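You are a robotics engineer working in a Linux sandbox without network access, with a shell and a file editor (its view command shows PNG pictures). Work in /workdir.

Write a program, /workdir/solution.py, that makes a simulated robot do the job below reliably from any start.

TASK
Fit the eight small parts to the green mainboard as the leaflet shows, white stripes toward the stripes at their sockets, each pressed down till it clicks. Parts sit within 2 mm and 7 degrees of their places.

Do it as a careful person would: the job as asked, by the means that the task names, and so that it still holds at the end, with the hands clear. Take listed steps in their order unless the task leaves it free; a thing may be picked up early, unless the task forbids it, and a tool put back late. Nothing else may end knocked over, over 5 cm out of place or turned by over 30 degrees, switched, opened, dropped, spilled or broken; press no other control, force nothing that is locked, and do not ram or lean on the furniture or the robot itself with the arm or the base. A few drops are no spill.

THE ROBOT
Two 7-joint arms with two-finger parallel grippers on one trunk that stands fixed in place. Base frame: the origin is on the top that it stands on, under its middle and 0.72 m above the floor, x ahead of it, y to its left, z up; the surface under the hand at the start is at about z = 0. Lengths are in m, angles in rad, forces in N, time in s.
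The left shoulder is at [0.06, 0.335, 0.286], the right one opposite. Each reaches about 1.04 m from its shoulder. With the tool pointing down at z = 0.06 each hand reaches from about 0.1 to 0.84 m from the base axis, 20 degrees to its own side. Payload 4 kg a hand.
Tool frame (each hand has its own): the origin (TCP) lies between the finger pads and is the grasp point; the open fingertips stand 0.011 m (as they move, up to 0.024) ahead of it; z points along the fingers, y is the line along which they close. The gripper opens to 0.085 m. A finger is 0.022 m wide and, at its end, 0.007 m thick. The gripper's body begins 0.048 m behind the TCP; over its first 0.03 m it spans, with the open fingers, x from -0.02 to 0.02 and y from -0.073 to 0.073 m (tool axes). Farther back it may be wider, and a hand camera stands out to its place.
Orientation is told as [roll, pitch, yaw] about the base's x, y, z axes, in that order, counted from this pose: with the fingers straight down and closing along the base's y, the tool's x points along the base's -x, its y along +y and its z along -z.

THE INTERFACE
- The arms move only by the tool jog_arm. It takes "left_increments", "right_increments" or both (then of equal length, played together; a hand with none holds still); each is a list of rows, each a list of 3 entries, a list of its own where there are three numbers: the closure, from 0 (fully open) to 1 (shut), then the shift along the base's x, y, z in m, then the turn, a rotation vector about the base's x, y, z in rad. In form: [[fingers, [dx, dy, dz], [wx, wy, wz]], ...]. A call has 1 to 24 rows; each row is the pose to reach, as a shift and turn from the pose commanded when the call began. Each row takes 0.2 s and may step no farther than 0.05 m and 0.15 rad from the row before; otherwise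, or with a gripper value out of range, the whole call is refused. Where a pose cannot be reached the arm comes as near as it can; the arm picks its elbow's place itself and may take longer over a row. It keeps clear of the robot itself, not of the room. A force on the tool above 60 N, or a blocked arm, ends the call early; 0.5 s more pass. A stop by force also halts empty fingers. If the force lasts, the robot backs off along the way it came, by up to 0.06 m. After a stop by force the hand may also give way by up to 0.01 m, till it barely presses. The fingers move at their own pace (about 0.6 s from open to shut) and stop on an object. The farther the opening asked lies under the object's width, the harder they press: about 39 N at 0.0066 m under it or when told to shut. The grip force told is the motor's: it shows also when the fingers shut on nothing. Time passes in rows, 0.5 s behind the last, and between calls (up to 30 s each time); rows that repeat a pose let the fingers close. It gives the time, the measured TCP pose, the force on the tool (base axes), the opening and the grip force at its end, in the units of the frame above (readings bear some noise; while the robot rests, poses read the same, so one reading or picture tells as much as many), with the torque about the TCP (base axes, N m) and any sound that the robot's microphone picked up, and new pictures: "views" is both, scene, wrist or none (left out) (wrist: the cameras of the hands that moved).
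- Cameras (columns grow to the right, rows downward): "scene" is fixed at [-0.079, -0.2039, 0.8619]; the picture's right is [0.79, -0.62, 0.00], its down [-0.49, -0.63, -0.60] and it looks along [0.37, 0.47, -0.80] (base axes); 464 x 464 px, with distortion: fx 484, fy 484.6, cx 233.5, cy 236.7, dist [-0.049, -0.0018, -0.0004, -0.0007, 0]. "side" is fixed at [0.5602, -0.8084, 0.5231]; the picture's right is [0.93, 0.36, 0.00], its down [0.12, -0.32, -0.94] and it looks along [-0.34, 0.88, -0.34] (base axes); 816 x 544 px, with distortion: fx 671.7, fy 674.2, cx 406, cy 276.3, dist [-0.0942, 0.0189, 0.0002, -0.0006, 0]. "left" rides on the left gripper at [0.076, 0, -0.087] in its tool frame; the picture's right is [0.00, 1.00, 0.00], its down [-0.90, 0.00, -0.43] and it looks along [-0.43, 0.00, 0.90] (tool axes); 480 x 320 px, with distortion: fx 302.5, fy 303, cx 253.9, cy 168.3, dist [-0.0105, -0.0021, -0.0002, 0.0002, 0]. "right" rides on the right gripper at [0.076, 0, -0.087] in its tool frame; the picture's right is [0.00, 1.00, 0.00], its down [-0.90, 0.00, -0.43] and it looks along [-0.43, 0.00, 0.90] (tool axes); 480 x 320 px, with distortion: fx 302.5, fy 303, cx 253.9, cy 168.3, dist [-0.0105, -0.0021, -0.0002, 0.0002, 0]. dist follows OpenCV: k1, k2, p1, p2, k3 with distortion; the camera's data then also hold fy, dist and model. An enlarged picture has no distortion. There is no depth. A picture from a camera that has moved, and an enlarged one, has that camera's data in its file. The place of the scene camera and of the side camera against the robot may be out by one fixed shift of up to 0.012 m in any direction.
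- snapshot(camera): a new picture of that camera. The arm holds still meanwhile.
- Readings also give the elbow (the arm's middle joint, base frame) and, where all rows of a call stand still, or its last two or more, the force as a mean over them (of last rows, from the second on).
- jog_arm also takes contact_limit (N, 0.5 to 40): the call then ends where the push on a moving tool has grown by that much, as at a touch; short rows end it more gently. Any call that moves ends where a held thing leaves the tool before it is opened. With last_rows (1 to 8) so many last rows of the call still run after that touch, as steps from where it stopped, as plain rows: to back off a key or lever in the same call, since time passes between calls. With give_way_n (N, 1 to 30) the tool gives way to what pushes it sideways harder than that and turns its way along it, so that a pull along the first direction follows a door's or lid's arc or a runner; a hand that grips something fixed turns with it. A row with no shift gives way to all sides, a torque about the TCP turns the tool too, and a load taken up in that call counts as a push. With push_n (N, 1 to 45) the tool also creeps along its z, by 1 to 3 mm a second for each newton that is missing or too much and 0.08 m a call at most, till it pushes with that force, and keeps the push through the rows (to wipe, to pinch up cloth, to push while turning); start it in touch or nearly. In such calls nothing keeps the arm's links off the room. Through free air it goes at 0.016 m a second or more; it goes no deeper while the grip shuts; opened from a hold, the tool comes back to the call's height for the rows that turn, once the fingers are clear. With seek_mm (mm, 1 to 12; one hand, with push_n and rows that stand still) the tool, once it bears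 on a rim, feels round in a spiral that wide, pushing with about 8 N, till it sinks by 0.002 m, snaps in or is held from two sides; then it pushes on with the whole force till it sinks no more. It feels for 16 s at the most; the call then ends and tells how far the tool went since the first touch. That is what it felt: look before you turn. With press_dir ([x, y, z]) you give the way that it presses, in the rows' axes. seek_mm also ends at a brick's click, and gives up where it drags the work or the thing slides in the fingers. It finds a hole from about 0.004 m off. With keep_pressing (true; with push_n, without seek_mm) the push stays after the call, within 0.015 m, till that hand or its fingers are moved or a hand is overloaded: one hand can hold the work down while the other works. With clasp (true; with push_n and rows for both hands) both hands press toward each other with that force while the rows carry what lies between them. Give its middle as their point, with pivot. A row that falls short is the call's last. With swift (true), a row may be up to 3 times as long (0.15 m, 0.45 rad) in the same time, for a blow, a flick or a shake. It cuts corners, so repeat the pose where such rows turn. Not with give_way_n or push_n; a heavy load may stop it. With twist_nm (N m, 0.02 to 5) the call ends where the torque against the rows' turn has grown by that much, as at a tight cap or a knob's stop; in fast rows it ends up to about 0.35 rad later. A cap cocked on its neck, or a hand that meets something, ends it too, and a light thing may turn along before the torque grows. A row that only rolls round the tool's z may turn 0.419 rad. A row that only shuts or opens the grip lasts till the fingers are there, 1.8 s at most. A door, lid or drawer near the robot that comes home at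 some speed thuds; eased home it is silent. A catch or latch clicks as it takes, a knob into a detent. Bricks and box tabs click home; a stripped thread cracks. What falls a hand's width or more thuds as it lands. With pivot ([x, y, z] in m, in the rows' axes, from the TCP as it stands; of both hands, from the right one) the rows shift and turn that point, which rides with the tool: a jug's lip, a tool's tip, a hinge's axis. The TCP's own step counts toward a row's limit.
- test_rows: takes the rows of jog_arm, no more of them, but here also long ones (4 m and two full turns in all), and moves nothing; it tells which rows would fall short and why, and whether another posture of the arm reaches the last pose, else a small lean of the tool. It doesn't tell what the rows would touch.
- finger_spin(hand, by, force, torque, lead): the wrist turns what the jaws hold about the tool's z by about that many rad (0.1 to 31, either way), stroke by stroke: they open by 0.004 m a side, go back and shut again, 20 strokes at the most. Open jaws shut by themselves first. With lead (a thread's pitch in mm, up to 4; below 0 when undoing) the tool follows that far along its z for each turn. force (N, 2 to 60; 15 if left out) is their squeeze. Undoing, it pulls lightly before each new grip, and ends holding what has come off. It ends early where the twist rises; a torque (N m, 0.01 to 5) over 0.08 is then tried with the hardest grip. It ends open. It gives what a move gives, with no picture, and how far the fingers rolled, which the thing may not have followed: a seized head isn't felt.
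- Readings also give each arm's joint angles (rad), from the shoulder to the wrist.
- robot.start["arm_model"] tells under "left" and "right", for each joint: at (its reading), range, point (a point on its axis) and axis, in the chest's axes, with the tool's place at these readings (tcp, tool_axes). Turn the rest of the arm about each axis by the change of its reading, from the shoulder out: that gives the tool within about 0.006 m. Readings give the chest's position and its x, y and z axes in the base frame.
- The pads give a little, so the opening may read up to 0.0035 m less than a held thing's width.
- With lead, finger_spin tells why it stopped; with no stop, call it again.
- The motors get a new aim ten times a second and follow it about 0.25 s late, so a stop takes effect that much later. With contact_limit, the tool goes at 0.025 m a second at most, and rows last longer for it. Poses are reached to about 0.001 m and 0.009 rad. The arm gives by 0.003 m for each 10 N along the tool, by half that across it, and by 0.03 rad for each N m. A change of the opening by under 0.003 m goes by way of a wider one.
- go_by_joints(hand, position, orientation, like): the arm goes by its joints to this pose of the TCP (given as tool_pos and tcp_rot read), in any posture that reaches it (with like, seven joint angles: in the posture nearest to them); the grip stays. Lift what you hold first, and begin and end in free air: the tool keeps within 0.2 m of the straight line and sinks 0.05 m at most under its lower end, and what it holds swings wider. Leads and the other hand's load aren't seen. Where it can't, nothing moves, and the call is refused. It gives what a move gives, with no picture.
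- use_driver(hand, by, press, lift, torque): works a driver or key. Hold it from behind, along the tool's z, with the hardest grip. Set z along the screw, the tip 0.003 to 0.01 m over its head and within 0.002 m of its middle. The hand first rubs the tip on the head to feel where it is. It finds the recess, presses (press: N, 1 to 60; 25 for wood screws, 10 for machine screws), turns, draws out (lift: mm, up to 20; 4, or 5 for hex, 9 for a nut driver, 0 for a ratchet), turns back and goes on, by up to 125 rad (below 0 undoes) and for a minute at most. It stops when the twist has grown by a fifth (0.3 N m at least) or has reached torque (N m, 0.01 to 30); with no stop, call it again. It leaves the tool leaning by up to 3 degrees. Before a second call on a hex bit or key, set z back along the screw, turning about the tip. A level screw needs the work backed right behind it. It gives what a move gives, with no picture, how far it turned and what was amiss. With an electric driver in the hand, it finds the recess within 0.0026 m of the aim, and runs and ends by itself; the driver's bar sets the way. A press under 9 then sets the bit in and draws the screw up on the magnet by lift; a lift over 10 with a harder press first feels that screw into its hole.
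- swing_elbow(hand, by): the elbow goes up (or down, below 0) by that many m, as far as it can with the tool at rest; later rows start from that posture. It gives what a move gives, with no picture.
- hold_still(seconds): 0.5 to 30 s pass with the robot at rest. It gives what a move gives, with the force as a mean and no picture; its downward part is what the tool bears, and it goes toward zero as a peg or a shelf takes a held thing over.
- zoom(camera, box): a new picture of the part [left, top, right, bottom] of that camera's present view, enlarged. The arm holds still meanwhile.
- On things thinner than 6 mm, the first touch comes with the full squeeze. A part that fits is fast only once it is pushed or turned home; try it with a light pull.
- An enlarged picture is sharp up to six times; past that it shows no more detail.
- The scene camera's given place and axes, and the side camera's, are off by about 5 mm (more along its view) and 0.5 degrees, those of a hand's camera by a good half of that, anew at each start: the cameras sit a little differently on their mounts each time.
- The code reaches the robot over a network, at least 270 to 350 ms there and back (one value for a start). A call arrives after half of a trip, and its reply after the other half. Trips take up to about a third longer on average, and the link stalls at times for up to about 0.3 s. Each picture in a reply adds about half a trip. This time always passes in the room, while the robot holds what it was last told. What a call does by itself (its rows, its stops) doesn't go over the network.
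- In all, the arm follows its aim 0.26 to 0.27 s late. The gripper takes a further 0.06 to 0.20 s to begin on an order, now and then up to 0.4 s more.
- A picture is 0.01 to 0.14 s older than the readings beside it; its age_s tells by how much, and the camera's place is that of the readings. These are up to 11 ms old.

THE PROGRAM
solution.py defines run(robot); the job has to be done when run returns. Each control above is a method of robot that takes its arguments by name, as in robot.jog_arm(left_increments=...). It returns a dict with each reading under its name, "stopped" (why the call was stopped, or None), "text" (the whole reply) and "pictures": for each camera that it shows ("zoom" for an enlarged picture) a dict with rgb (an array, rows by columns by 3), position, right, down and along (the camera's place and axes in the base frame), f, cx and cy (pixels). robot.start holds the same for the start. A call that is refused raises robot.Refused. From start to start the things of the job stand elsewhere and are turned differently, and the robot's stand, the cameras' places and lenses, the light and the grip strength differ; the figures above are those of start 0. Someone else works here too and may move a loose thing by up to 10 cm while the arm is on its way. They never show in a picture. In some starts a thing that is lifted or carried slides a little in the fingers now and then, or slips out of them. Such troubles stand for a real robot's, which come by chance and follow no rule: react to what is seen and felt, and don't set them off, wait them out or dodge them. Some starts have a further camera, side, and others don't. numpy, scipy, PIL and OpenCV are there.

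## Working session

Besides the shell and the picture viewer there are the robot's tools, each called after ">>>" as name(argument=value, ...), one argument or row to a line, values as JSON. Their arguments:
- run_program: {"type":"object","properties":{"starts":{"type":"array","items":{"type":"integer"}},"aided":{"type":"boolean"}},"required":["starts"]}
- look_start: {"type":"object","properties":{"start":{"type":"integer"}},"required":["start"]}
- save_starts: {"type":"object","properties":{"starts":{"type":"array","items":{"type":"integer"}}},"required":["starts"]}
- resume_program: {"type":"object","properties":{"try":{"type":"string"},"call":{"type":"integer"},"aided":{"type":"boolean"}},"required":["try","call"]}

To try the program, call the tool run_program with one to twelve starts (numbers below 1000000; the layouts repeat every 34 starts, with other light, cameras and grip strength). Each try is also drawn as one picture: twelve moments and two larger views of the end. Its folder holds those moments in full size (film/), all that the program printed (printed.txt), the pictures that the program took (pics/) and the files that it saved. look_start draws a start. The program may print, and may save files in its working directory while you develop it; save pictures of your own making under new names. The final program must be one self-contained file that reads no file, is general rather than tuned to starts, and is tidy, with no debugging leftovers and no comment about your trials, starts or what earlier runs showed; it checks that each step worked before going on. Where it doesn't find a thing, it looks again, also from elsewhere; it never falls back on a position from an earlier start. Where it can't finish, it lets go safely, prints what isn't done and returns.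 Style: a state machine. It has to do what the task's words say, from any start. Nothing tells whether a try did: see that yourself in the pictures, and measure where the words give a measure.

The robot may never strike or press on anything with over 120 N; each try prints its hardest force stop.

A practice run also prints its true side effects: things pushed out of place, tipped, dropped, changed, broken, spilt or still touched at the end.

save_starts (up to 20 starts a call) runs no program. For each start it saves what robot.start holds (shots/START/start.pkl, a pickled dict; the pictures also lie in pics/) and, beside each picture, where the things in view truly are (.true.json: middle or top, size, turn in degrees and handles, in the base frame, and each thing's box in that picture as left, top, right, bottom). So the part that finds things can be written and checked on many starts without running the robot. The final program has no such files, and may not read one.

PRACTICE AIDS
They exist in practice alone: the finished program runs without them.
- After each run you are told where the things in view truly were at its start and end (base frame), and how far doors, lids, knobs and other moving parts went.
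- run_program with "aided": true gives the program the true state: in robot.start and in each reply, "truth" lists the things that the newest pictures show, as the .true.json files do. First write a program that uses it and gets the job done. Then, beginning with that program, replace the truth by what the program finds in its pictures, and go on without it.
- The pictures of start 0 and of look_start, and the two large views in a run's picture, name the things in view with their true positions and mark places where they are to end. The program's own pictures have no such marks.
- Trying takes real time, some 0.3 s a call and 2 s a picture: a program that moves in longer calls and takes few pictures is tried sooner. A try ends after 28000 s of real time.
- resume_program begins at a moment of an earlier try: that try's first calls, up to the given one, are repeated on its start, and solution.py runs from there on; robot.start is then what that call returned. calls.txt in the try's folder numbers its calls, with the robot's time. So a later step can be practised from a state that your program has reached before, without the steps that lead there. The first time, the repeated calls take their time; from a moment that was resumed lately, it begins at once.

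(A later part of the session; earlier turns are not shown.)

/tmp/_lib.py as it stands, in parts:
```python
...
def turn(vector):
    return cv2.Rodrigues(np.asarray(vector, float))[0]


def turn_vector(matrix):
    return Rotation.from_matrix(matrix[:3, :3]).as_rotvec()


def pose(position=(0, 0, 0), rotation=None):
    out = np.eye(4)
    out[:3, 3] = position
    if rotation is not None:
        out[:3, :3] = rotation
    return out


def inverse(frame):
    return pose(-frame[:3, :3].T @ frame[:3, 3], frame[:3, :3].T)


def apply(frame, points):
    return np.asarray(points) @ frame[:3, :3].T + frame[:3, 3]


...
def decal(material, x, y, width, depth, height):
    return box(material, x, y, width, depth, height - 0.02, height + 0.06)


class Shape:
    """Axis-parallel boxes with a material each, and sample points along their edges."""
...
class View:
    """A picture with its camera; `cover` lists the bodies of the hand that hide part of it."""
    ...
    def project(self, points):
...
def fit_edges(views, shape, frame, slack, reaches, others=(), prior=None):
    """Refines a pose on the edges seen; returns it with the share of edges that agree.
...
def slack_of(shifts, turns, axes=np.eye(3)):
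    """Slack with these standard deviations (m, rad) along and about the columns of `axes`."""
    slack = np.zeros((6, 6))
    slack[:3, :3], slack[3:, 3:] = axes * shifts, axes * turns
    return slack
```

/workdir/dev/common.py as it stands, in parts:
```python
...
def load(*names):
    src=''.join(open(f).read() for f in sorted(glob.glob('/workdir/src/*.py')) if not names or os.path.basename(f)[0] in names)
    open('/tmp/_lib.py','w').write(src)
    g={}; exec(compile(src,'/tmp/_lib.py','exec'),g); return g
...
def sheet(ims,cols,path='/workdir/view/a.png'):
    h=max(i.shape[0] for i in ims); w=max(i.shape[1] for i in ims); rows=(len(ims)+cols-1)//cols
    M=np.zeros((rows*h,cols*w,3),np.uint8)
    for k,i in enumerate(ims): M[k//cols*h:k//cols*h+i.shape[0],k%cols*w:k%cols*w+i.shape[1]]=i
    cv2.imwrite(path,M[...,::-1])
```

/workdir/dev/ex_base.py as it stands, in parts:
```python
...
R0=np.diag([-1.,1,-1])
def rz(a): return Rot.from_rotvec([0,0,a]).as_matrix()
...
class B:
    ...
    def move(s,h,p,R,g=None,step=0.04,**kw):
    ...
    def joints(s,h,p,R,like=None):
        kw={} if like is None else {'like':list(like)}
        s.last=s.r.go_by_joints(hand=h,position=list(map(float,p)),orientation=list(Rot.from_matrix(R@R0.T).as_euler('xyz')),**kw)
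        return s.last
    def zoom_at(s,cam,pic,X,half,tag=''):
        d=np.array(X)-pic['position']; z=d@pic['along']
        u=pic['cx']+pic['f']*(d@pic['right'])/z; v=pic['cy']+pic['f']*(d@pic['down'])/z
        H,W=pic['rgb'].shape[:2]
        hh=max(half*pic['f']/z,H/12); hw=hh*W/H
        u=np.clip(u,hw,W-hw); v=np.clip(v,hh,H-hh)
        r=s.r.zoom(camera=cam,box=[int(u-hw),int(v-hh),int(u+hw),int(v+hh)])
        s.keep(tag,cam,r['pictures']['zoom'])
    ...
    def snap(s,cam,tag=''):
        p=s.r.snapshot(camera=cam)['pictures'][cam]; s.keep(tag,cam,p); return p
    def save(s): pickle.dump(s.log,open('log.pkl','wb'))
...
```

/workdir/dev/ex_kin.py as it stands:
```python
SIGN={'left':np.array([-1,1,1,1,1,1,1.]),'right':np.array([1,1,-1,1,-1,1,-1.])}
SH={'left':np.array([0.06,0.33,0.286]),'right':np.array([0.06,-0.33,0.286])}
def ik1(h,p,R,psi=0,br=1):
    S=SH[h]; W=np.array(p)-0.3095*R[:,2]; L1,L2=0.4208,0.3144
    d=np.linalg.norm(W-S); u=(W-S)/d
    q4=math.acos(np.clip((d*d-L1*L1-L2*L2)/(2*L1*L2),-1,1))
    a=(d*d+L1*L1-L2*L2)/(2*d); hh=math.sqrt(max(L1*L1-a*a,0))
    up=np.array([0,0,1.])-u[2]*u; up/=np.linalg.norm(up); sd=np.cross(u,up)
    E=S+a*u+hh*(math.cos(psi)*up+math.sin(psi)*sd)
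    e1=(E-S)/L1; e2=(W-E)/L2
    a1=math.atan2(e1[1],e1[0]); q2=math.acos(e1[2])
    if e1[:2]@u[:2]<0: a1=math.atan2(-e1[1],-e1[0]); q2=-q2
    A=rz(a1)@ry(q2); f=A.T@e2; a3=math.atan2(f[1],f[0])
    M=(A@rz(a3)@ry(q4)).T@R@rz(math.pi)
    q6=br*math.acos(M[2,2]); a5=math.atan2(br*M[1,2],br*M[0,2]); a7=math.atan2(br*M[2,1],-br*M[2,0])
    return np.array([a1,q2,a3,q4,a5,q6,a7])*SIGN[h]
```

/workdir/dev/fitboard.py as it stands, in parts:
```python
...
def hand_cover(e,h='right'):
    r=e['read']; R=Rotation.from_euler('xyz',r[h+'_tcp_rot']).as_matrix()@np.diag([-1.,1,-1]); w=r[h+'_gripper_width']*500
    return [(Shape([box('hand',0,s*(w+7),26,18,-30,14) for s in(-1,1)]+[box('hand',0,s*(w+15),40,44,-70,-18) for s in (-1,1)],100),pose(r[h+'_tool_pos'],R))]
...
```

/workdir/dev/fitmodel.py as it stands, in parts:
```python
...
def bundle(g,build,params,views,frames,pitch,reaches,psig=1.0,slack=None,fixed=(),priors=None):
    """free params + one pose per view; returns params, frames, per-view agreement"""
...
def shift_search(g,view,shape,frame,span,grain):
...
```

```bash
cd /workdir; cat dev/ex_base.py dev/ex_kin.py > solution.py; cat >> solution.py <<'E'
def run(robot):
    b=B(robot); h='right'
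    def go(h,p,R,psi=0,tag=''):
        q=ik1(h,p,R,psi)
        try:
            b.joints(h,p,R,q); return True
        except robot.Refused as e: print('REF',tag,e); return False
    def sh(tag):
        r=b.last; print(tag,r['clock'],np.round(np.array(r[h+'_tool_pos'])*1000,1),r[h+'_tcp_rot'],'F',r[h+'_wrist_force'],'w',r[h+'_gripper_width'],r[h+'_grasp_force'],(r['stopped'] or '')[:20])
    def extra():
        print('   >>',[l for l in b.last['text'].split('\n') if not l.startswith(('left','right_','chest','clock','right joints','stops'))],[k for k in b.last if not k.startswith(('left','right','chest'))])
    def jog(d,g=None,n=1,**kw):
        if g is not None: b.g[h]=g
        b.last=robot.jog_arm(right_increments=[[b.g[h],[float(x)*(i+1)/n for x in d],[0,0,0]] for i in range(n)],**kw); return b.last
    go('left',[0.4,0.55,0.33],R0)
    go(h,[0.3,0.05,0.2],R0)
    for d in ([3e-4,0,0],)*4+([-3e-4,0,0],)*5+([0,3e-4,0],)*4+([0,-3e-4,0],)*5+([0,0,-1e-3],)*3+([0,0,1e-3],)*3:
        jog(d); sh(str(d))
    for k in range(2): b.last=robot.hold_still(seconds=1); sh('hold')
    BO=np.array([0.305,0.255]); 
    for name,c,yaw,oy,tz,so,st,off in (('driver',(0.147,0.228),-11,0.0016,0.0125,(20,26),0.025,(0,0)),('power',(0.169,0.103),-126,0,0.010,(60,-30),0.026,(0.001,0.001)),('proc',(0.179,0.18),101,-0.001,0.012,(-54,-23),0.025,(0,0.0012))):
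        a=math.radians(yaw); flip=1 if math.cos(a+math.pi/2)>-0.3 else -1
        G=rz(flip*math.pi/2)@R0
        R=rz(a)@G; p=np.r_[c,0]+rz(a)@[0,oy,tz+0.0235]
        if not go(h,p+[0,0,0.07],R,tag=name+' above'): continue
        jog([0,0,0],g=0.5,n=3)
        b.move(h,p,R); sh('down'); jog([0,0,0],g=1,n=4); sh('closed')
        b.move(h,p+[0,0,0.07],R); sh('up')
        R=rz(-math.pi/2)@G; t=np.r_[BO+[so[1]/1000,-so[0]/1000]+off,st]+rz(-math.pi/2)@[0,oy,tz+0.0235]; print('target',t*1000)
        if not go(h,t+[0,0,0.05],R,tag=name+' over'): continue
        for k in range(3): b.move(h,t+[0,0,0.003],R); sh('hover')
        pic=b.snap(h,name+' hover full'); b.zoom_at(h,pic,t-[0,0,0.024],0.035,name+' hover')
        if name=='driver':
            jog([0,0,-0.008],n=4,contact_limit=3); sh('touch'); extra()
            for f in(3,6,10,15,20,25,30):
                jog([0,0,0],n=3,push_n=f); sh(f'push {f}'); extra()
        else:
            jog([0,0,0],n=3,push_n=25,seek_mm=3); sh('seek'); extra()
        pic=b.snap(h,name+' in full'); b.zoom_at(h,pic,t-[0,0,0.024],0.035,name+' in')
        jog([0,0,0.004],n=4,contact_limit=3); sh('pull'); extra()
        jog([0,0,0],g=0.62,n=3); sh('open'); jog([0,0,0.06],n=3)
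        pic=b.snap(h,name+' done full'); b.zoom_at(h,pic,t-[0,0,0.024],0.035,name+' done')
    b.save()
E
```

```text
(no output)
```

>>> run_program(
  starts=[4],
  aided=true,
)

```text
start 4: the program ran to its end; ended at 136 s after 92 calls; force stops 0; side effects: none; picture: runs/008_start4/film.png
truly, at the start (base frame, m): driver module middle [0.33, 0.477, 0.012], turned 74.0 degrees; driver module middle [0.225, 0.509, 0.012], turned 9.0 degrees; driver module middle [0.147, 0.228, 0.012], turned -11.0 degrees; processor module middle [0.179, 0.18, 0.01], turned 101.0 degrees; plug-in relay middle [0.183, 0.304, 0.017], turned -55.0 degrees; flat fuse middle [0.425, 0.161, 0.002], turned -14.0 degrees; motor connector middle [0.419, 0.436, 0.011], turned -179.0 degrees; power connector middle [0.169, 0.103, 0.011], turned -126.0 degrees; thumb nut middle [0.355, -0.084, 0.022], turned -90.0 degrees; ring roller middle [0.301, -0.072, 0.019], turned -90.0 degrees; thumb nut middle [0.355, -0.136, 0.022], turned -90.0 degrees; ring roller middle [0.263, -0.072, 0.019], turned -90.0 degrees; ring roller middle [0.301, -0.11, 0.019], turned -90.0 degrees; peg holder middle [0.315, -0.11, 0.008], turned -90.0 degrees; ring roller middle [0.263, -0.11, 0.019], turned -90.0 degrees; ring roller middle [0.301, -0.148, 0.019], turned -90.0 degrees
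truly, at the end (base frame, m): driver module middle [0.33, 0.477, 0.012], turned 74.0 degrees; driver module middle [0.225, 0.509, 0.012], turned 9.0 degrees; driver module middle [0.331, 0.235, 0.031], turned -90.0 degrees; processor module middle [0.282, 0.309, 0.03], turned -90.0 degrees; plug-in relay middle [0.183, 0.304, 0.017], turned -55.0 degrees; flat fuse middle [0.425, 0.161, 0.002], turned -14.0 degrees; motor connector middle [0.419, 0.436, 0.011], turned -179.0 degrees; power connector middle [0.275, 0.195, 0.03], turned -90.0 degrees; fuse holder middle [0.27, 0.405, 0.007], turned -90.0 degrees; mainboard leaflet middle [0.57, 0.363, 0.133], turned -95.0 degrees; ring roller middle [0.263, -0.072, 0.019], turned -90.0 degrees; ring roller middle [0.301, -0.072, 0.019], turned -90.0 degrees; thumb nut middle [0.355, -0.084, 0.022], turned -90.0 degrees; ring roller middle [0.263, -0.11, 0.019], turned -90.0 degrees; ring roller middle [0.301, -0.11, 0.019], turned -90.0 degrees; peg holder middle [0.315, -0.11, 0.008], turned -90.0 degrees
-1.0, 0.2] w 0.0153 28.9 
hover 85.4 [276.9 196.1  62.9] [-0.002, 0.0, -0.001] F [-0.4, 0.3, -0.4] w 0.0153 28.9 
seek 94.2 [272.9 195.   51.8] [0.005, -0.01, -0.004] F [0.4, -0.3, 1.0] w 0.0153 28.4 stopped in row 3 (ri
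   >> ['the right tool went since the first touch: [-0.0038, -0.0014, -0.0067]', 'heard: snap', 'stopped in row 3 (right hand): it sank and bears again, or is held from two sides; the commanded pose is now the measured one'] ['stopped', 'text', 'clock', 'the right tool went since the first touch', 'heard', 'stopped in row 3 (right hand)', 'truth', 'pictures']
pull 96.6 [272.9 195.   51.9] [0.005, -0.01, -0.004] F [0.0, -0.4, 0.5] w 0.0153 28.8 stopped in row 4 (ri
   >> ["stopped in row 4 (right hand): the force on the tool changed by as much as was asked; the commanded pose now lies on the row's line, as far along as the tool got"] ['stopped', 'text', 'clock', 'stopped in row 4 (right hand)', 'truth', 'pictures']
open 98.2 [272.9 195.   51.9] [0.003, -0.01, -0.004] F [-0.5, 0.7, 0.9] w 0.0318 0.0 
down 104.9 [180.2 180.8  35.7] [0.0, -0.002, 0.194] F [0.0, -0.4, 0.3] w 0.0421 0.0 
closed 106.9 [180.2 181.   36.1] [0.002, -0.002, 0.194] F [0.1, 0.6, 0.1] w 0.0191 28.9 
up 108.3 [180.6 179.7 104.3] [-0.004, 0.007, 0.185] F [-0.7, -0.5, -0.2] w 0.0191 29.5 
target [281.  310.2  60.5]
hover 119.9 [279.7 309.3  62.2] [0.0, 0.003, -3.14] F [-0.3, -1.9, -0.1] w 0.0191 28.7 
hover 121.1 [281.6 311.2  64.2] [0.0, 0.002, 3.138] F [0.2, 0.5, -0.4] w 0.0191 28.6 
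hover 122.3 [281.2 309.4  62.7] [0.002, 0.002, 3.138] F [0.0, -1.1, 0.3] w 0.0191 28.7 
seek 129.9 [280.6 308.9  55.3] [-0.007, 0.002, 3.14] F [-0.3, -0.9, 1.1] w 0.0187 29.0 stopped in row 3 (ri
   >> ['the right tool went since the first touch: [-0.0005, -0.0005, -0.0054]', 'heard: snap', 'stopped in row 3 (right hand): it sank and bears again, or is held from two sides; the commanded pose is now the measured one'] ['stopped', 'text', 'clock', 'the right tool went since the first touch', 'heard', 'stopped in row 3 (right hand)', 'truth', 'pictures']
pull 132.3 [280.7 308.9  55.3] [-0.007, 0.002, 3.14] F [-0.1, 0.1, -1.9] w 0.0187 28.7 stopped in row 4 (ri
   >> ["stopped in row 4 (right hand): the force on the tool changed by as much as was asked; the commanded pose now lies on the row's line, as far along as the tool got"] ['stopped', 'text', 'clock', 'stopped in row 4 (right hand)', 'truth', 'pictures']
open 134.1 [280.7 308.9  55.3] [-0.007, 0.002, 3.14] F [0.7, 0.3, 0.0] w 0.0319 0.0
```

```bash
cd /workdir; cut -c1-420 runs/008_start4/printed.txt | sed "s/\['clock'.*//" | head -75
```

```text
[0.0003, 0, 0] 4.8 [300.   50.1 200.3] [0.0, 0.0, 0.0] F [0.2, -0.1, 0.1] w 0.0857 0.0 
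[0.0003, 0, 0] 5.8 [300.7  50.7 200.1] [0.0, 0.0, 0.0] F [0.1, 0.6, 0.4] w 0.0857 0.0 
[0.0003, 0, 0] 6.8 [301.4  49.8 199.9] [0.0, 0.0, 0.0] F [-0.6, -0.1, 0.3] w 0.0857 0.0 
[0.0003, 0, 0] 7.8 [301.3  49.8 200. ] [0.0, 0.0, 0.0] F [0.1, 0.5, -0.3] w 0.0857 0.1 
[-0.0003, 0, 0] 8.8 [301.3  49.8 200. ] [0.0, 0.0, 0.0] F [0.6, 0.4, 0.4] w 0.0857 0.1 
[-0.0003, 0, 0] 9.8 [301.3  49.8 200. ] [0.0, 0.0, 0.0] F [-0.1, 0.1, -0.2] w 0.0857 0.2 
[-0.0003, 0, 0] 10.8 [301.3  49.8 200. ] [0.0, 0.0, 0.0] F [0.2, -0.7, -0.5] w 0.0857 0.2 
[-0.0003, 0, 0] 11.8 [299.9  50.  199.9] [0.0, 0.0, 0.0] F [0.1, -0.1, -0.1] w 0.0857 0.0 
[-0.0003, 0, 0] 12.8 [300.   50.  199.9] [0.0, 0.0, 0.0] F [0.1, -0.8, -0.7] w 0.0857 0.1 
[0, 0.0003, 0] 13.8 [300.   50.  199.9] [0.0, 0.0, 0.0] F [0.4, 0.4, 0.5] w 0.0857 0.1 
[0, 0.0003, 0] 14.8 [300.   50.  199.9] [0.0, 0.0, 0.0] F [-0.5, 0.4, -0.6] w 0.0857 0.0 
[0, 0.0003, 0] 15.8 [299.1  51.  199.8] [0.0, 0.0, 0.0] F [-0.3, -0.3, -0.1] w 0.0857 0.1 
[0, 0.0003, 0] 16.9 [300.   51.5 199.9] [0.0, 0.0, 0.0] F [-0.2, 0.1, -0.8] w 0.0857 0.0 
[0, -0.0003, 0] 17.9 [300.   51.6 199.9] [0.0, 0.0, 0.0] F [0.9, 0.0, 0.3] w 0.0857 0.0 
[0, -0.0003, 0] 18.9 [299.1  50.8 199.6] [0.0, 0.0, 0.0] F [-0.1, 0.6, -0.4] w 0.0857 0.0 
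[0, -0.0003, 0] 19.9 [299.1  50.8 199.6] [0.0, 0.0, 0.0] F [-0.1, -0.4, 0.7] w 0.0857 0.1 
[0, -0.0003, 0] 20.9 [299.7  50.  199.6] [0.0, 0.0, 0.0] F [-0.5, -0.2, -0.9] w 0.0857 0.0 
[0, -0.0003, 0] 21.9 [299.6  50.1 199.7] [0.0, 0.0, 0.0] F [0.4, 0.6, 0.1] w 0.0857 0.0 
[0, 0, -0.001] 22.9 [299.6  50.  198.7] [0.0, 0.0, 0.0] F [-0.6, -0.4, 0.9] w 0.0857 0.0 
[0, 0, -0.001] 23.9 [299.6  50.3 197.6] [0.0, 0.0, 0.0] F [0.4, 0.7, 0.6] w 0.0857 0.1 
[0, 0, -0.001] 24.9 [299.6  50.1 196.4] [0.0, 0.0, 0.0] F [0.4, 1.5, 0.2] w 0.0857 0.1 
[0, 0, 0.001] 25.9 [299.5  50.3 197.4] [0.0, 0.0, 0.0] F [-0.8, -0.3, -0.3] w 0.0857 0.2 
[0, 0, 0.001] 26.9 [299.6  50.2 198.4] [0.0, 0.0, 0.0] F [-0.6, -0.1, -0.5] w 0.0857 0.1 
[0, 0, 0.001] 27.9 [299.5  50.1 199.6] [0.0, 0.0, 0.0] F [-0.6, -0.1, -0.1] w 0.0857 0.1 
hold 29.7 [299.4  50.1 199.6] [0.0, 0.0, 0.0] F [-0.3, -0.3, 0.3] w 0.0857 0.0 
hold 31.5 [299.4  50.1 199.6] [0.0, 0.0, 0.0] F [-0.4, 0.2, 0.2] w 0.0857 0.2 
down 38.2 [147.1 230.2  35.2] [0.0, 0.002, 1.377] F [0.3, 0.3, 0.6] w 0.043 0.0 
closed 40.2 [147.2 230.2  35.1] [0.0, 0.002, 1.377] F [0.9, 0.2, 0.1] w 0.0139 28.6 
up 41.6 [148.1 230.1 106.2] [0.0, -0.005, 1.386] F [-0.1, 0.2, -0.6] w 0.0139 29.1 
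target [332.6 235.   61. ]
hover 46.5 [332.8 233.4  63.9] [0.002, 0.004, 0.0] F [-0.2, -0.3, -0.1] w 0.0139 29.3 
hover 47.7 [332.7 235.3  64.2] [-0.004, -0.002, 0.0] F [-0.1, 0.1, 0.2] w 0.0139 29.4 
hover 48.9 [332.4 235.1  64. ] [0.004, 0.004, 0.0] F [-1.1, -0.2, 0.5] w 0.0139 29.0 
touch 51.2 [332.8 234.9  61.6] [0.004, 0.004, 0.0] F [0.6, 0.2, -1.0] w 0.0139 28.5 stopped in row 3 (ri
   >> ["stopped in row 3 (right hand): the force on the tool changed by as much as was asked; the commanded pose now lies on the row's line, as far along as the tool got"] ['stopped', 'text', 'clock', 'stopped in row 3 (right hand)', 'truth', 'pictures']
push 3 52.6 [333.  235.   60.4] [0.0, 0.003, -0.002] F [1.0, -1.7, 1.6] w 0.0139 29.1 
   >> [] ['stopped', 'text', 'clock', 'truth', 'pictures']
push 6 54.0 [333.1 235.   59.4] [0.0, 0.003, 0.0] F [-0.4, -3.9, 5.4] w 0.0139 28.4 
   >> [] ['stopped', 'text', 'clock', 'truth', 'pictures']
push 10 55.5 [333.4 235.1  57.9] [0.0, 0.003, 0.0] F [-1.5, -4.9, 8.5] w 0.0139 29.2 
   >> [] ['stopped', 'text', 'clock', 'truth', 'pictures']
push 15 56.9 [333.5 235.   54.4] [0.0, 0.003, 0.0] F [-2.0, -7.1, 11.0] w 0.0139 29.2 
   >> ['heard: snap'] ['stopped', 'text', 'clock', 'heard', 'truth', 'pictures']
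push 20 58.3 [333.5 235.   54.3] [0.0, 0.003, 0.0] F [-3.2, -11.3, 20.2] w 0.0139 28.9 
   >> [] ['stopped', 'text', 'clock', 'truth', 'pictures']
push 25 59.7 [333.5 235.1  54.2] [0.0, 0.001, 0.0] F [-3.6, -12.8, 25.7] w 0.0139 28.6 
   >> [] ['stopped', 'text', 'clock', 'truth', 'pictures']
push 30 61.1 [333.5 235.2  53.3] [0.0, 0.0, 0.0] F [-5.6, -14.6, 28.2] w 0.0139 27.9 
   >> [] ['stopped', 'text', 'clock', 'truth', 'pictures']
pull 63.5 [333.5 235.2  53.3] [0.0, 0.0, 0.0] F [-3.8, -13.3, 23.7] w 0.0139 28.5 
   >> [] ['stopped', 'text', 'clock', 'truth', 'pictures']
open 66.2 [333.5 235.1  53.4] [-0.002, 0.0, 0.0] F [0.6, 0.0, -0.4] w 0.0319 0.1 
down 74.9 [166.1 102.3  32. ] [-0.004, 0.0, -0.626] F [1.0, 0.1, 0.4] w 0.0427 0.1 
closed 76.9 [166.1 102.3  32.3] [-0.004, 0.001, -0.626] F [0.5, 0.6, 0.1] w 0.0153 28.9 
up 78.3 [168.7 103.3 104.7] [-0.004, 0.001, -0.626] F [0.0, -0.1, 1.1] w 0.0153 28.9 
target [276.  196.   59.5]
hover 82.9 [275.5 196.4  62.9] [-0.002, -0.001, -0.002] F [0.0, -0.7, -0.9] w 0.0153 28.5 
hover 84.2 [275.7 196.   61.9] [0.005, 0.005, 0.007] F [0.1, -1.0, 0.2] w 0.0153 28.9 
hover 85.4 [276.9 196.1  62.9] [-0.002, 0.0, -0.001] F [-0.4, 0.3, -0.4] w 0.0153 28.9 
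seek 94.2 [272.9 195.   51.8] [0.005, -0.01, -0.004] F [0.4, -0.3, 1.0] w 0.0153 28.4 stopped in row 3 (ri
   >> ['the right tool went since the first touch: [-0.0038, -0.0014, -0.0067]', 'heard: snap', 'stopped in row 3 (right hand): it sank and bears again, or is held from two sides; the commanded pose is now the measured one'] ['stopped', 'text', 'clock', 'the right tool went since the first touch', 'heard', 'stopped in row 3 (right hand)', 'truth', 'pictures']
pull 96.6 [272.9 195.   51.9] [0.005, -0.01, -0.004] F [0.0, -0.4, 0.5] w 0.0153 28.8 stopped in row 4 (ri
   >> ["stopped in row 4 (right hand): the force on the tool changed by as much as was asked; the commanded pose now lies on the row's line, as far along as the tool got"] ['stopped', 'text', 'clock', 'stopped in row 4 (right hand)', 'truth', 'pictures']
open 98.2 [272.9 195.   51.9] [0.003, -0.01, -0.004] F [-0.5, 0.7, 0.9] w 0.0318 0.0 
down 104.9 [180.2 180.8  35.7] [0.0, -0.002, 0.194] F [0.0, -0.4, 0.3] w 0.0421 0.0 
closed 106.9 [180.2 181.   36.1] [0.002, -0.002, 0.194] F [0.1, 0.6, 0.1] w 0.0191 28.9 
up 108.3 [180.6 179.7 104.3] [-0.004, 0.007, 0.185] F [-0.7, -0.5, -0.2] w 0.0191 29.5 
target [281.  310.2  60.5]
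hover 119.9 [279.7 309.3  62.2] [0.0, 0.003, -3.14] F [-0.3, -1.9, -0.1] w 0.0191 28.7 
hover 121.1 [281.6 311.2  64.2] [0.0, 0.002, 3.138] F [0.2, 0.5, -0.4] w 0.0191 28.6 
hover 122.3 [281.2 309.4  62.7] [0.002, 0.002, 3.138] F [0.0, -1.1, 0.3] w 0.0191 28.7 
seek 129.9 [280.6 308.9  55.3] [-0.007, 0.002, 3.14] F [-0.3, -0.9, 1.1] w 0.0187 29.0 stopped in row 3 (ri
   >> ['the right tool went since the first touch: [-0.0005, -0.0005, -0.0054]', 'heard: snap', 'stopped in row 3 (right hand): it sank and bears again, or is held from two sides; the commanded pose is now the measured one'] ['stopped', 'text', 'clock', 'the right tool went since the first touch', 'heard', 'stopped in row 3 (right hand)', 'truth', 'pictures']
pull 132.3 [280.7 308.9  55.3] [-0.007, 0.002, 3.14] F [-0.1, 0.1, -1.9] w 0.0187 28.7 stopped in row 4 (ri
   >> ["stopped in row 4 (right hand): the force on the tool changed by as much as was asked; the commanded pose now lies on the row's line, as far along as the tool got"] ['stopped', 'text', 'clock', 'stopped in row 4 (right hand)', 'truth', 'pictures']
```

```bash
cd /workdir; cat > dev/fitboard2.py <<'E'
from fitboard import *
from scipy.optimize import least_squares
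P=dict(pw=170,pd=110,pz=18.6,x1=-56,x2=-18,x3=20,dy=26,dw=18.9,dd=23.9,dz=25.6,rx=60,ry=25,rw=27,rd=29,rz=27.6,cx=-54,cy=-23,cw=24,cd=43,fx=-17,fy=-28,fw=23,fd=9,fz=26.1,mx=22,my=-30,mw=24,md=14,mz=26.6,ox=60,oy=-30,ow=19,sg=2.6,sd=2.7,sw1=17.2,sw2=25.2,sw3=22.2,sw4=22.2,sw5=17.2,c1x=-20,c1y=-8,c1w=9,c1d=7,c2x=6,c2y=-10,c2w=5,c2d=4,c3x=30,c3y=-9,c3w=10,c3d=6,c4x=52,c4y=-10,c4w=4,c4d=6,c5x=70,c5y=-10,c5w=6,c5d=4,chz=19.7)
def build(p):
    q=type('q',(),p); B=[box('pcb',0,0,q.pw,q.pd,q.pz-1.6,q.pz)]
    def sock(m,x,y,w,d,z,sw):
        B.append(box(m,x,y,w,d,q.pz,z))
        if sw: B.append(decal('white',x,y-d/2-q.sg,sw,q.sd,q.pz))
    for x in(q.x1,q.x2,q.x3): sock('ivory',x,q.dy,q.dw,q.dd,q.dz,q.sw1)
    sock('ivory',q.rx,q.ry,q.rw,q.rd,q.rz,q.sw2); sock('ivory',q.cx,q.cy,q.cw,q.cd,q.dz,q.sw3); sock('ivory',q.fx,q.fy,q.fw,q.fd,q.fz,0)
    sock('green',q.mx,q.my,q.mw,q.md,q.mz,q.sw4); sock('orange',q.ox,q.oy,q.ow,q.md,q.mz,q.sw5)
    for i in range(1,6): B.append(box('black',p[f'c{i}x'],p[f'c{i}y'],p[f'c{i}w'],p[f'c{i}d'],q.pz,q.chz))
    return B
L=[e for e in pickle.load(open('runs/006_start0/log.pkl','rb')) if e['tag'] in('board full','board')]
R0=np.diag([-1.,1,-1]); s,c=np.sin(0.4451),np.cos(0.4451); M0=pose((0.076,0,-0.087),np.array([[0,1,0],[-c,0,-s],[-s,0,c]]).T)
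T=[pose(e['read']['right_tool_pos'],Rotation.from_euler('xyz',e['read']['right_tcp_rot']).as_matrix()@R0) for e in L]
V=[View(e['pic'],t@M0,cover=hand_cover(e)) for e,t in zip(L,T)]
F0=pose((0.25,0.2,0),turn(-Z*np.pi/2)); sh=Shape(build(P),2.0); sl=slack_of([4e-3]*3,[0.01]*3); frames=[]
for e,v in zip(L,V):
    if e['tag']=='board full': F,a=fit_edges([v],sh,shift_search(g,v,sh,F0,0.012,0.001),sl,[4e-3,2e-3,2e-3,1e-3])
    frames.append(F)
def P6(x): return pose(x[:3],turn(x[3:]))
def cal(fr,idx):
    Bc=[inverse(v.frame)@f for v,f in zip(V,fr)]
    def res(x):
        out=[]
        for i in idx:
            D=inverse(F0@P6(x[6:12]))@T[i]@M0@P6(x[:6])@Bc[i]; out.append(np.r_[D[:3,3]+np.cross(turn_vector(D),[0,0,.02]),turn_vector(D)*0.05])
        return np.ravel(out)*1000
    r=least_squares(res,np.zeros(12)); print(r.x*1000,r.fun.reshape(-1,6).std(0)); return r.x
x=cal(frames,range(0,60,5))
for v,t in zip(V,T): v.frame=t@M0@P6(x[:6])
F1=F0@P6(x[6:])
p,fr=bundle(g,build,P,V,[F1]*60,2.0,[2e-3,1.5e-3,1e-3,1e-3,.7e-3,.7e-3,.5e-3,.5e-3],slack=slack_of([.4e-3]*3,[0.002]*3),fixed=('pz',),psig=1)
D=np.array([np.r_[(inverse(F1)@f)[:3,3],turn_vector(inverse(F1)@f)] for f in fr])*1000; print(D.mean(0),D.std(0))
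pickle.dump((M0@P6(x[:6]),F1),open('dev/mount006.pkl','wb'))
E
export OMP_NUM_THREADS=1 OPENBLAS_NUM_THREADS=1; python3 dev/fitboard2.py
cat > dev/leaf0.py <<'E'
from room import *
ims=[]
for i,c,(x,y,a) in ((28,'side',(0.541,0.239,-91)),(12,'side',(0.501,0.221,-85)),(14,'scene',(0.546,0.151,-85)),(13,'scene',(0.577,0.359,-92))):
    w=V(i,c); F=pose((x,y,0),turn(Z*np.radians(a)))@pose((0,-0.0965,0),turn(X*np.radians(63)))
    u,v=np.meshgrid(np.arange(-240,240,.8),np.arange(330,-30,-.8)); P=apply(F,np.stack([u,v,0*u],-1)*1e-3)
    im=cv2.remap(w.rgb,w.project(P).astype('f4'),None,cv2.INTER_CUBIC); im=np.clip(im*190/np.median(im.max(-1)),0,255).astype('u1')
    for k in range(-200,201,50): im[::5,int((k+240)/.8)]=(255,0,255)
    for k in range(0,301,50): im[int((330-k)/.8),::5]=(255,0,255)
    ims.append(im)
sheet(ims,2)
E
rm -f view/a.png; python3 dev/leaf0.py
```

```text
[-1.877  2.945 -0.05  -8.118  2.747 -1.608 -4.959  5.057 -0.576  1.456  2.008  2.075] [0.165 0.147 0.242 0.133 0.104 0.033]
{'pw': (169.82, 0.07), 'pd': (109.82, 0.04), 'x1': (-56.19, 0.04), 'x2': (-18.11, 0.04), 'x3': (20.03, 0.04), 'dy': (26.05, 0.02), 'dw': (18.71, 0.04), 'dd': (23.89, 0.04), 'dz': (26.1, 0.05), 'rx': (60.12, 0.04), 'ry': (25.08, 0.03), 'rw': (26.91, 0.06), 'rd': (28.95, 0.05), 'rz': (27.97, 0.08), 'cx': (-54.25, 0.04), 'cy': (-23.01, 0.03), 'cw': (23.53, 0.05), 'cd': (42.95, 0.05), 'fx': (-17.17, 0.06), 'fy': (-28.04, 0.03), 'fw': (22.69, 0.1), 'fd': (8.86, 0.06), 'fz': (27.07, 0.08), 'mx': (22.01, 0.06), 'my': (-30.01, 0.03), 'mw': (23.77, 0.1), 'md': (13.86, 0.04), 'mz': (27.05, 0.06), 'ox': (60.09, 0.04), 'oy': (-30.02, 0.03), 'ow': (18.88, 0.06), 'sg': (2.52, 0.02), 'sd': (2.69, 0.02), 'sw1': (17.15, 0.09), 'sw2': (25.15, 0.13), 'sw3': (22.23, 0.22), 'sw4': (22.19, 0.23), 'sw5':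 (17.13, 0.19), 'c1x': (-20.06, 0.06), 'c1y': (-8.02, 0.05), 'c1w': (9.06, 0.11), 'c1d': (6.81, 0.09), 'c2x': (5.94, 0.08), 'c2y': (-9.98, 0.06), 'c2w': (5.03, 0.15), 'c2d': (4.01, 0.12), 'c3x': (29.95, 0.05), 'c3y': (-8.99, 0.04), 'c3w': (10.05, 0.09), 'c3d': (5.89, 0.07), 'c4x': (52.02, 0.05), 'c4y': (-9.99, 0.05), 'c4w': (3.99, 0.09), 'c4d': (5.93, 0.1), 'c5x': (70.06, 0.06), 'c5y': (-10.03, 0.05), 'c5w': (5.96, 0.11), 'c5d': (3.95, 0.09), 'chz': (19.79, 0.06)}
agree [0.71 0.67 0.78 0.76 0.79 0.77 0.82 0.77 0.8  0.74 0.66 0.71 0.75 0.68 0.71 0.77 0.82 0.79 0.73 0.74 0.7  0.68 0.75 0.8  0.78 0.74 0.81 0.8  0.77 0.73 0.66 0.71 0.7
 0.73 0.71 0.65 0.73 0.65 0.76 0.65 0.56 0.49 0.66 0.69 0.69 0.73 0.79 0.84 0.8  0.79 0.66 0.79 0.8  0.68 0.77 0.64 0.67 0.84 0.71 0.82]
[ 0.07  -0.027 -0.017 -0.066 -0.268 -0.032] [0.163 0.166 0.161 0.382 0.379 0.375]
```

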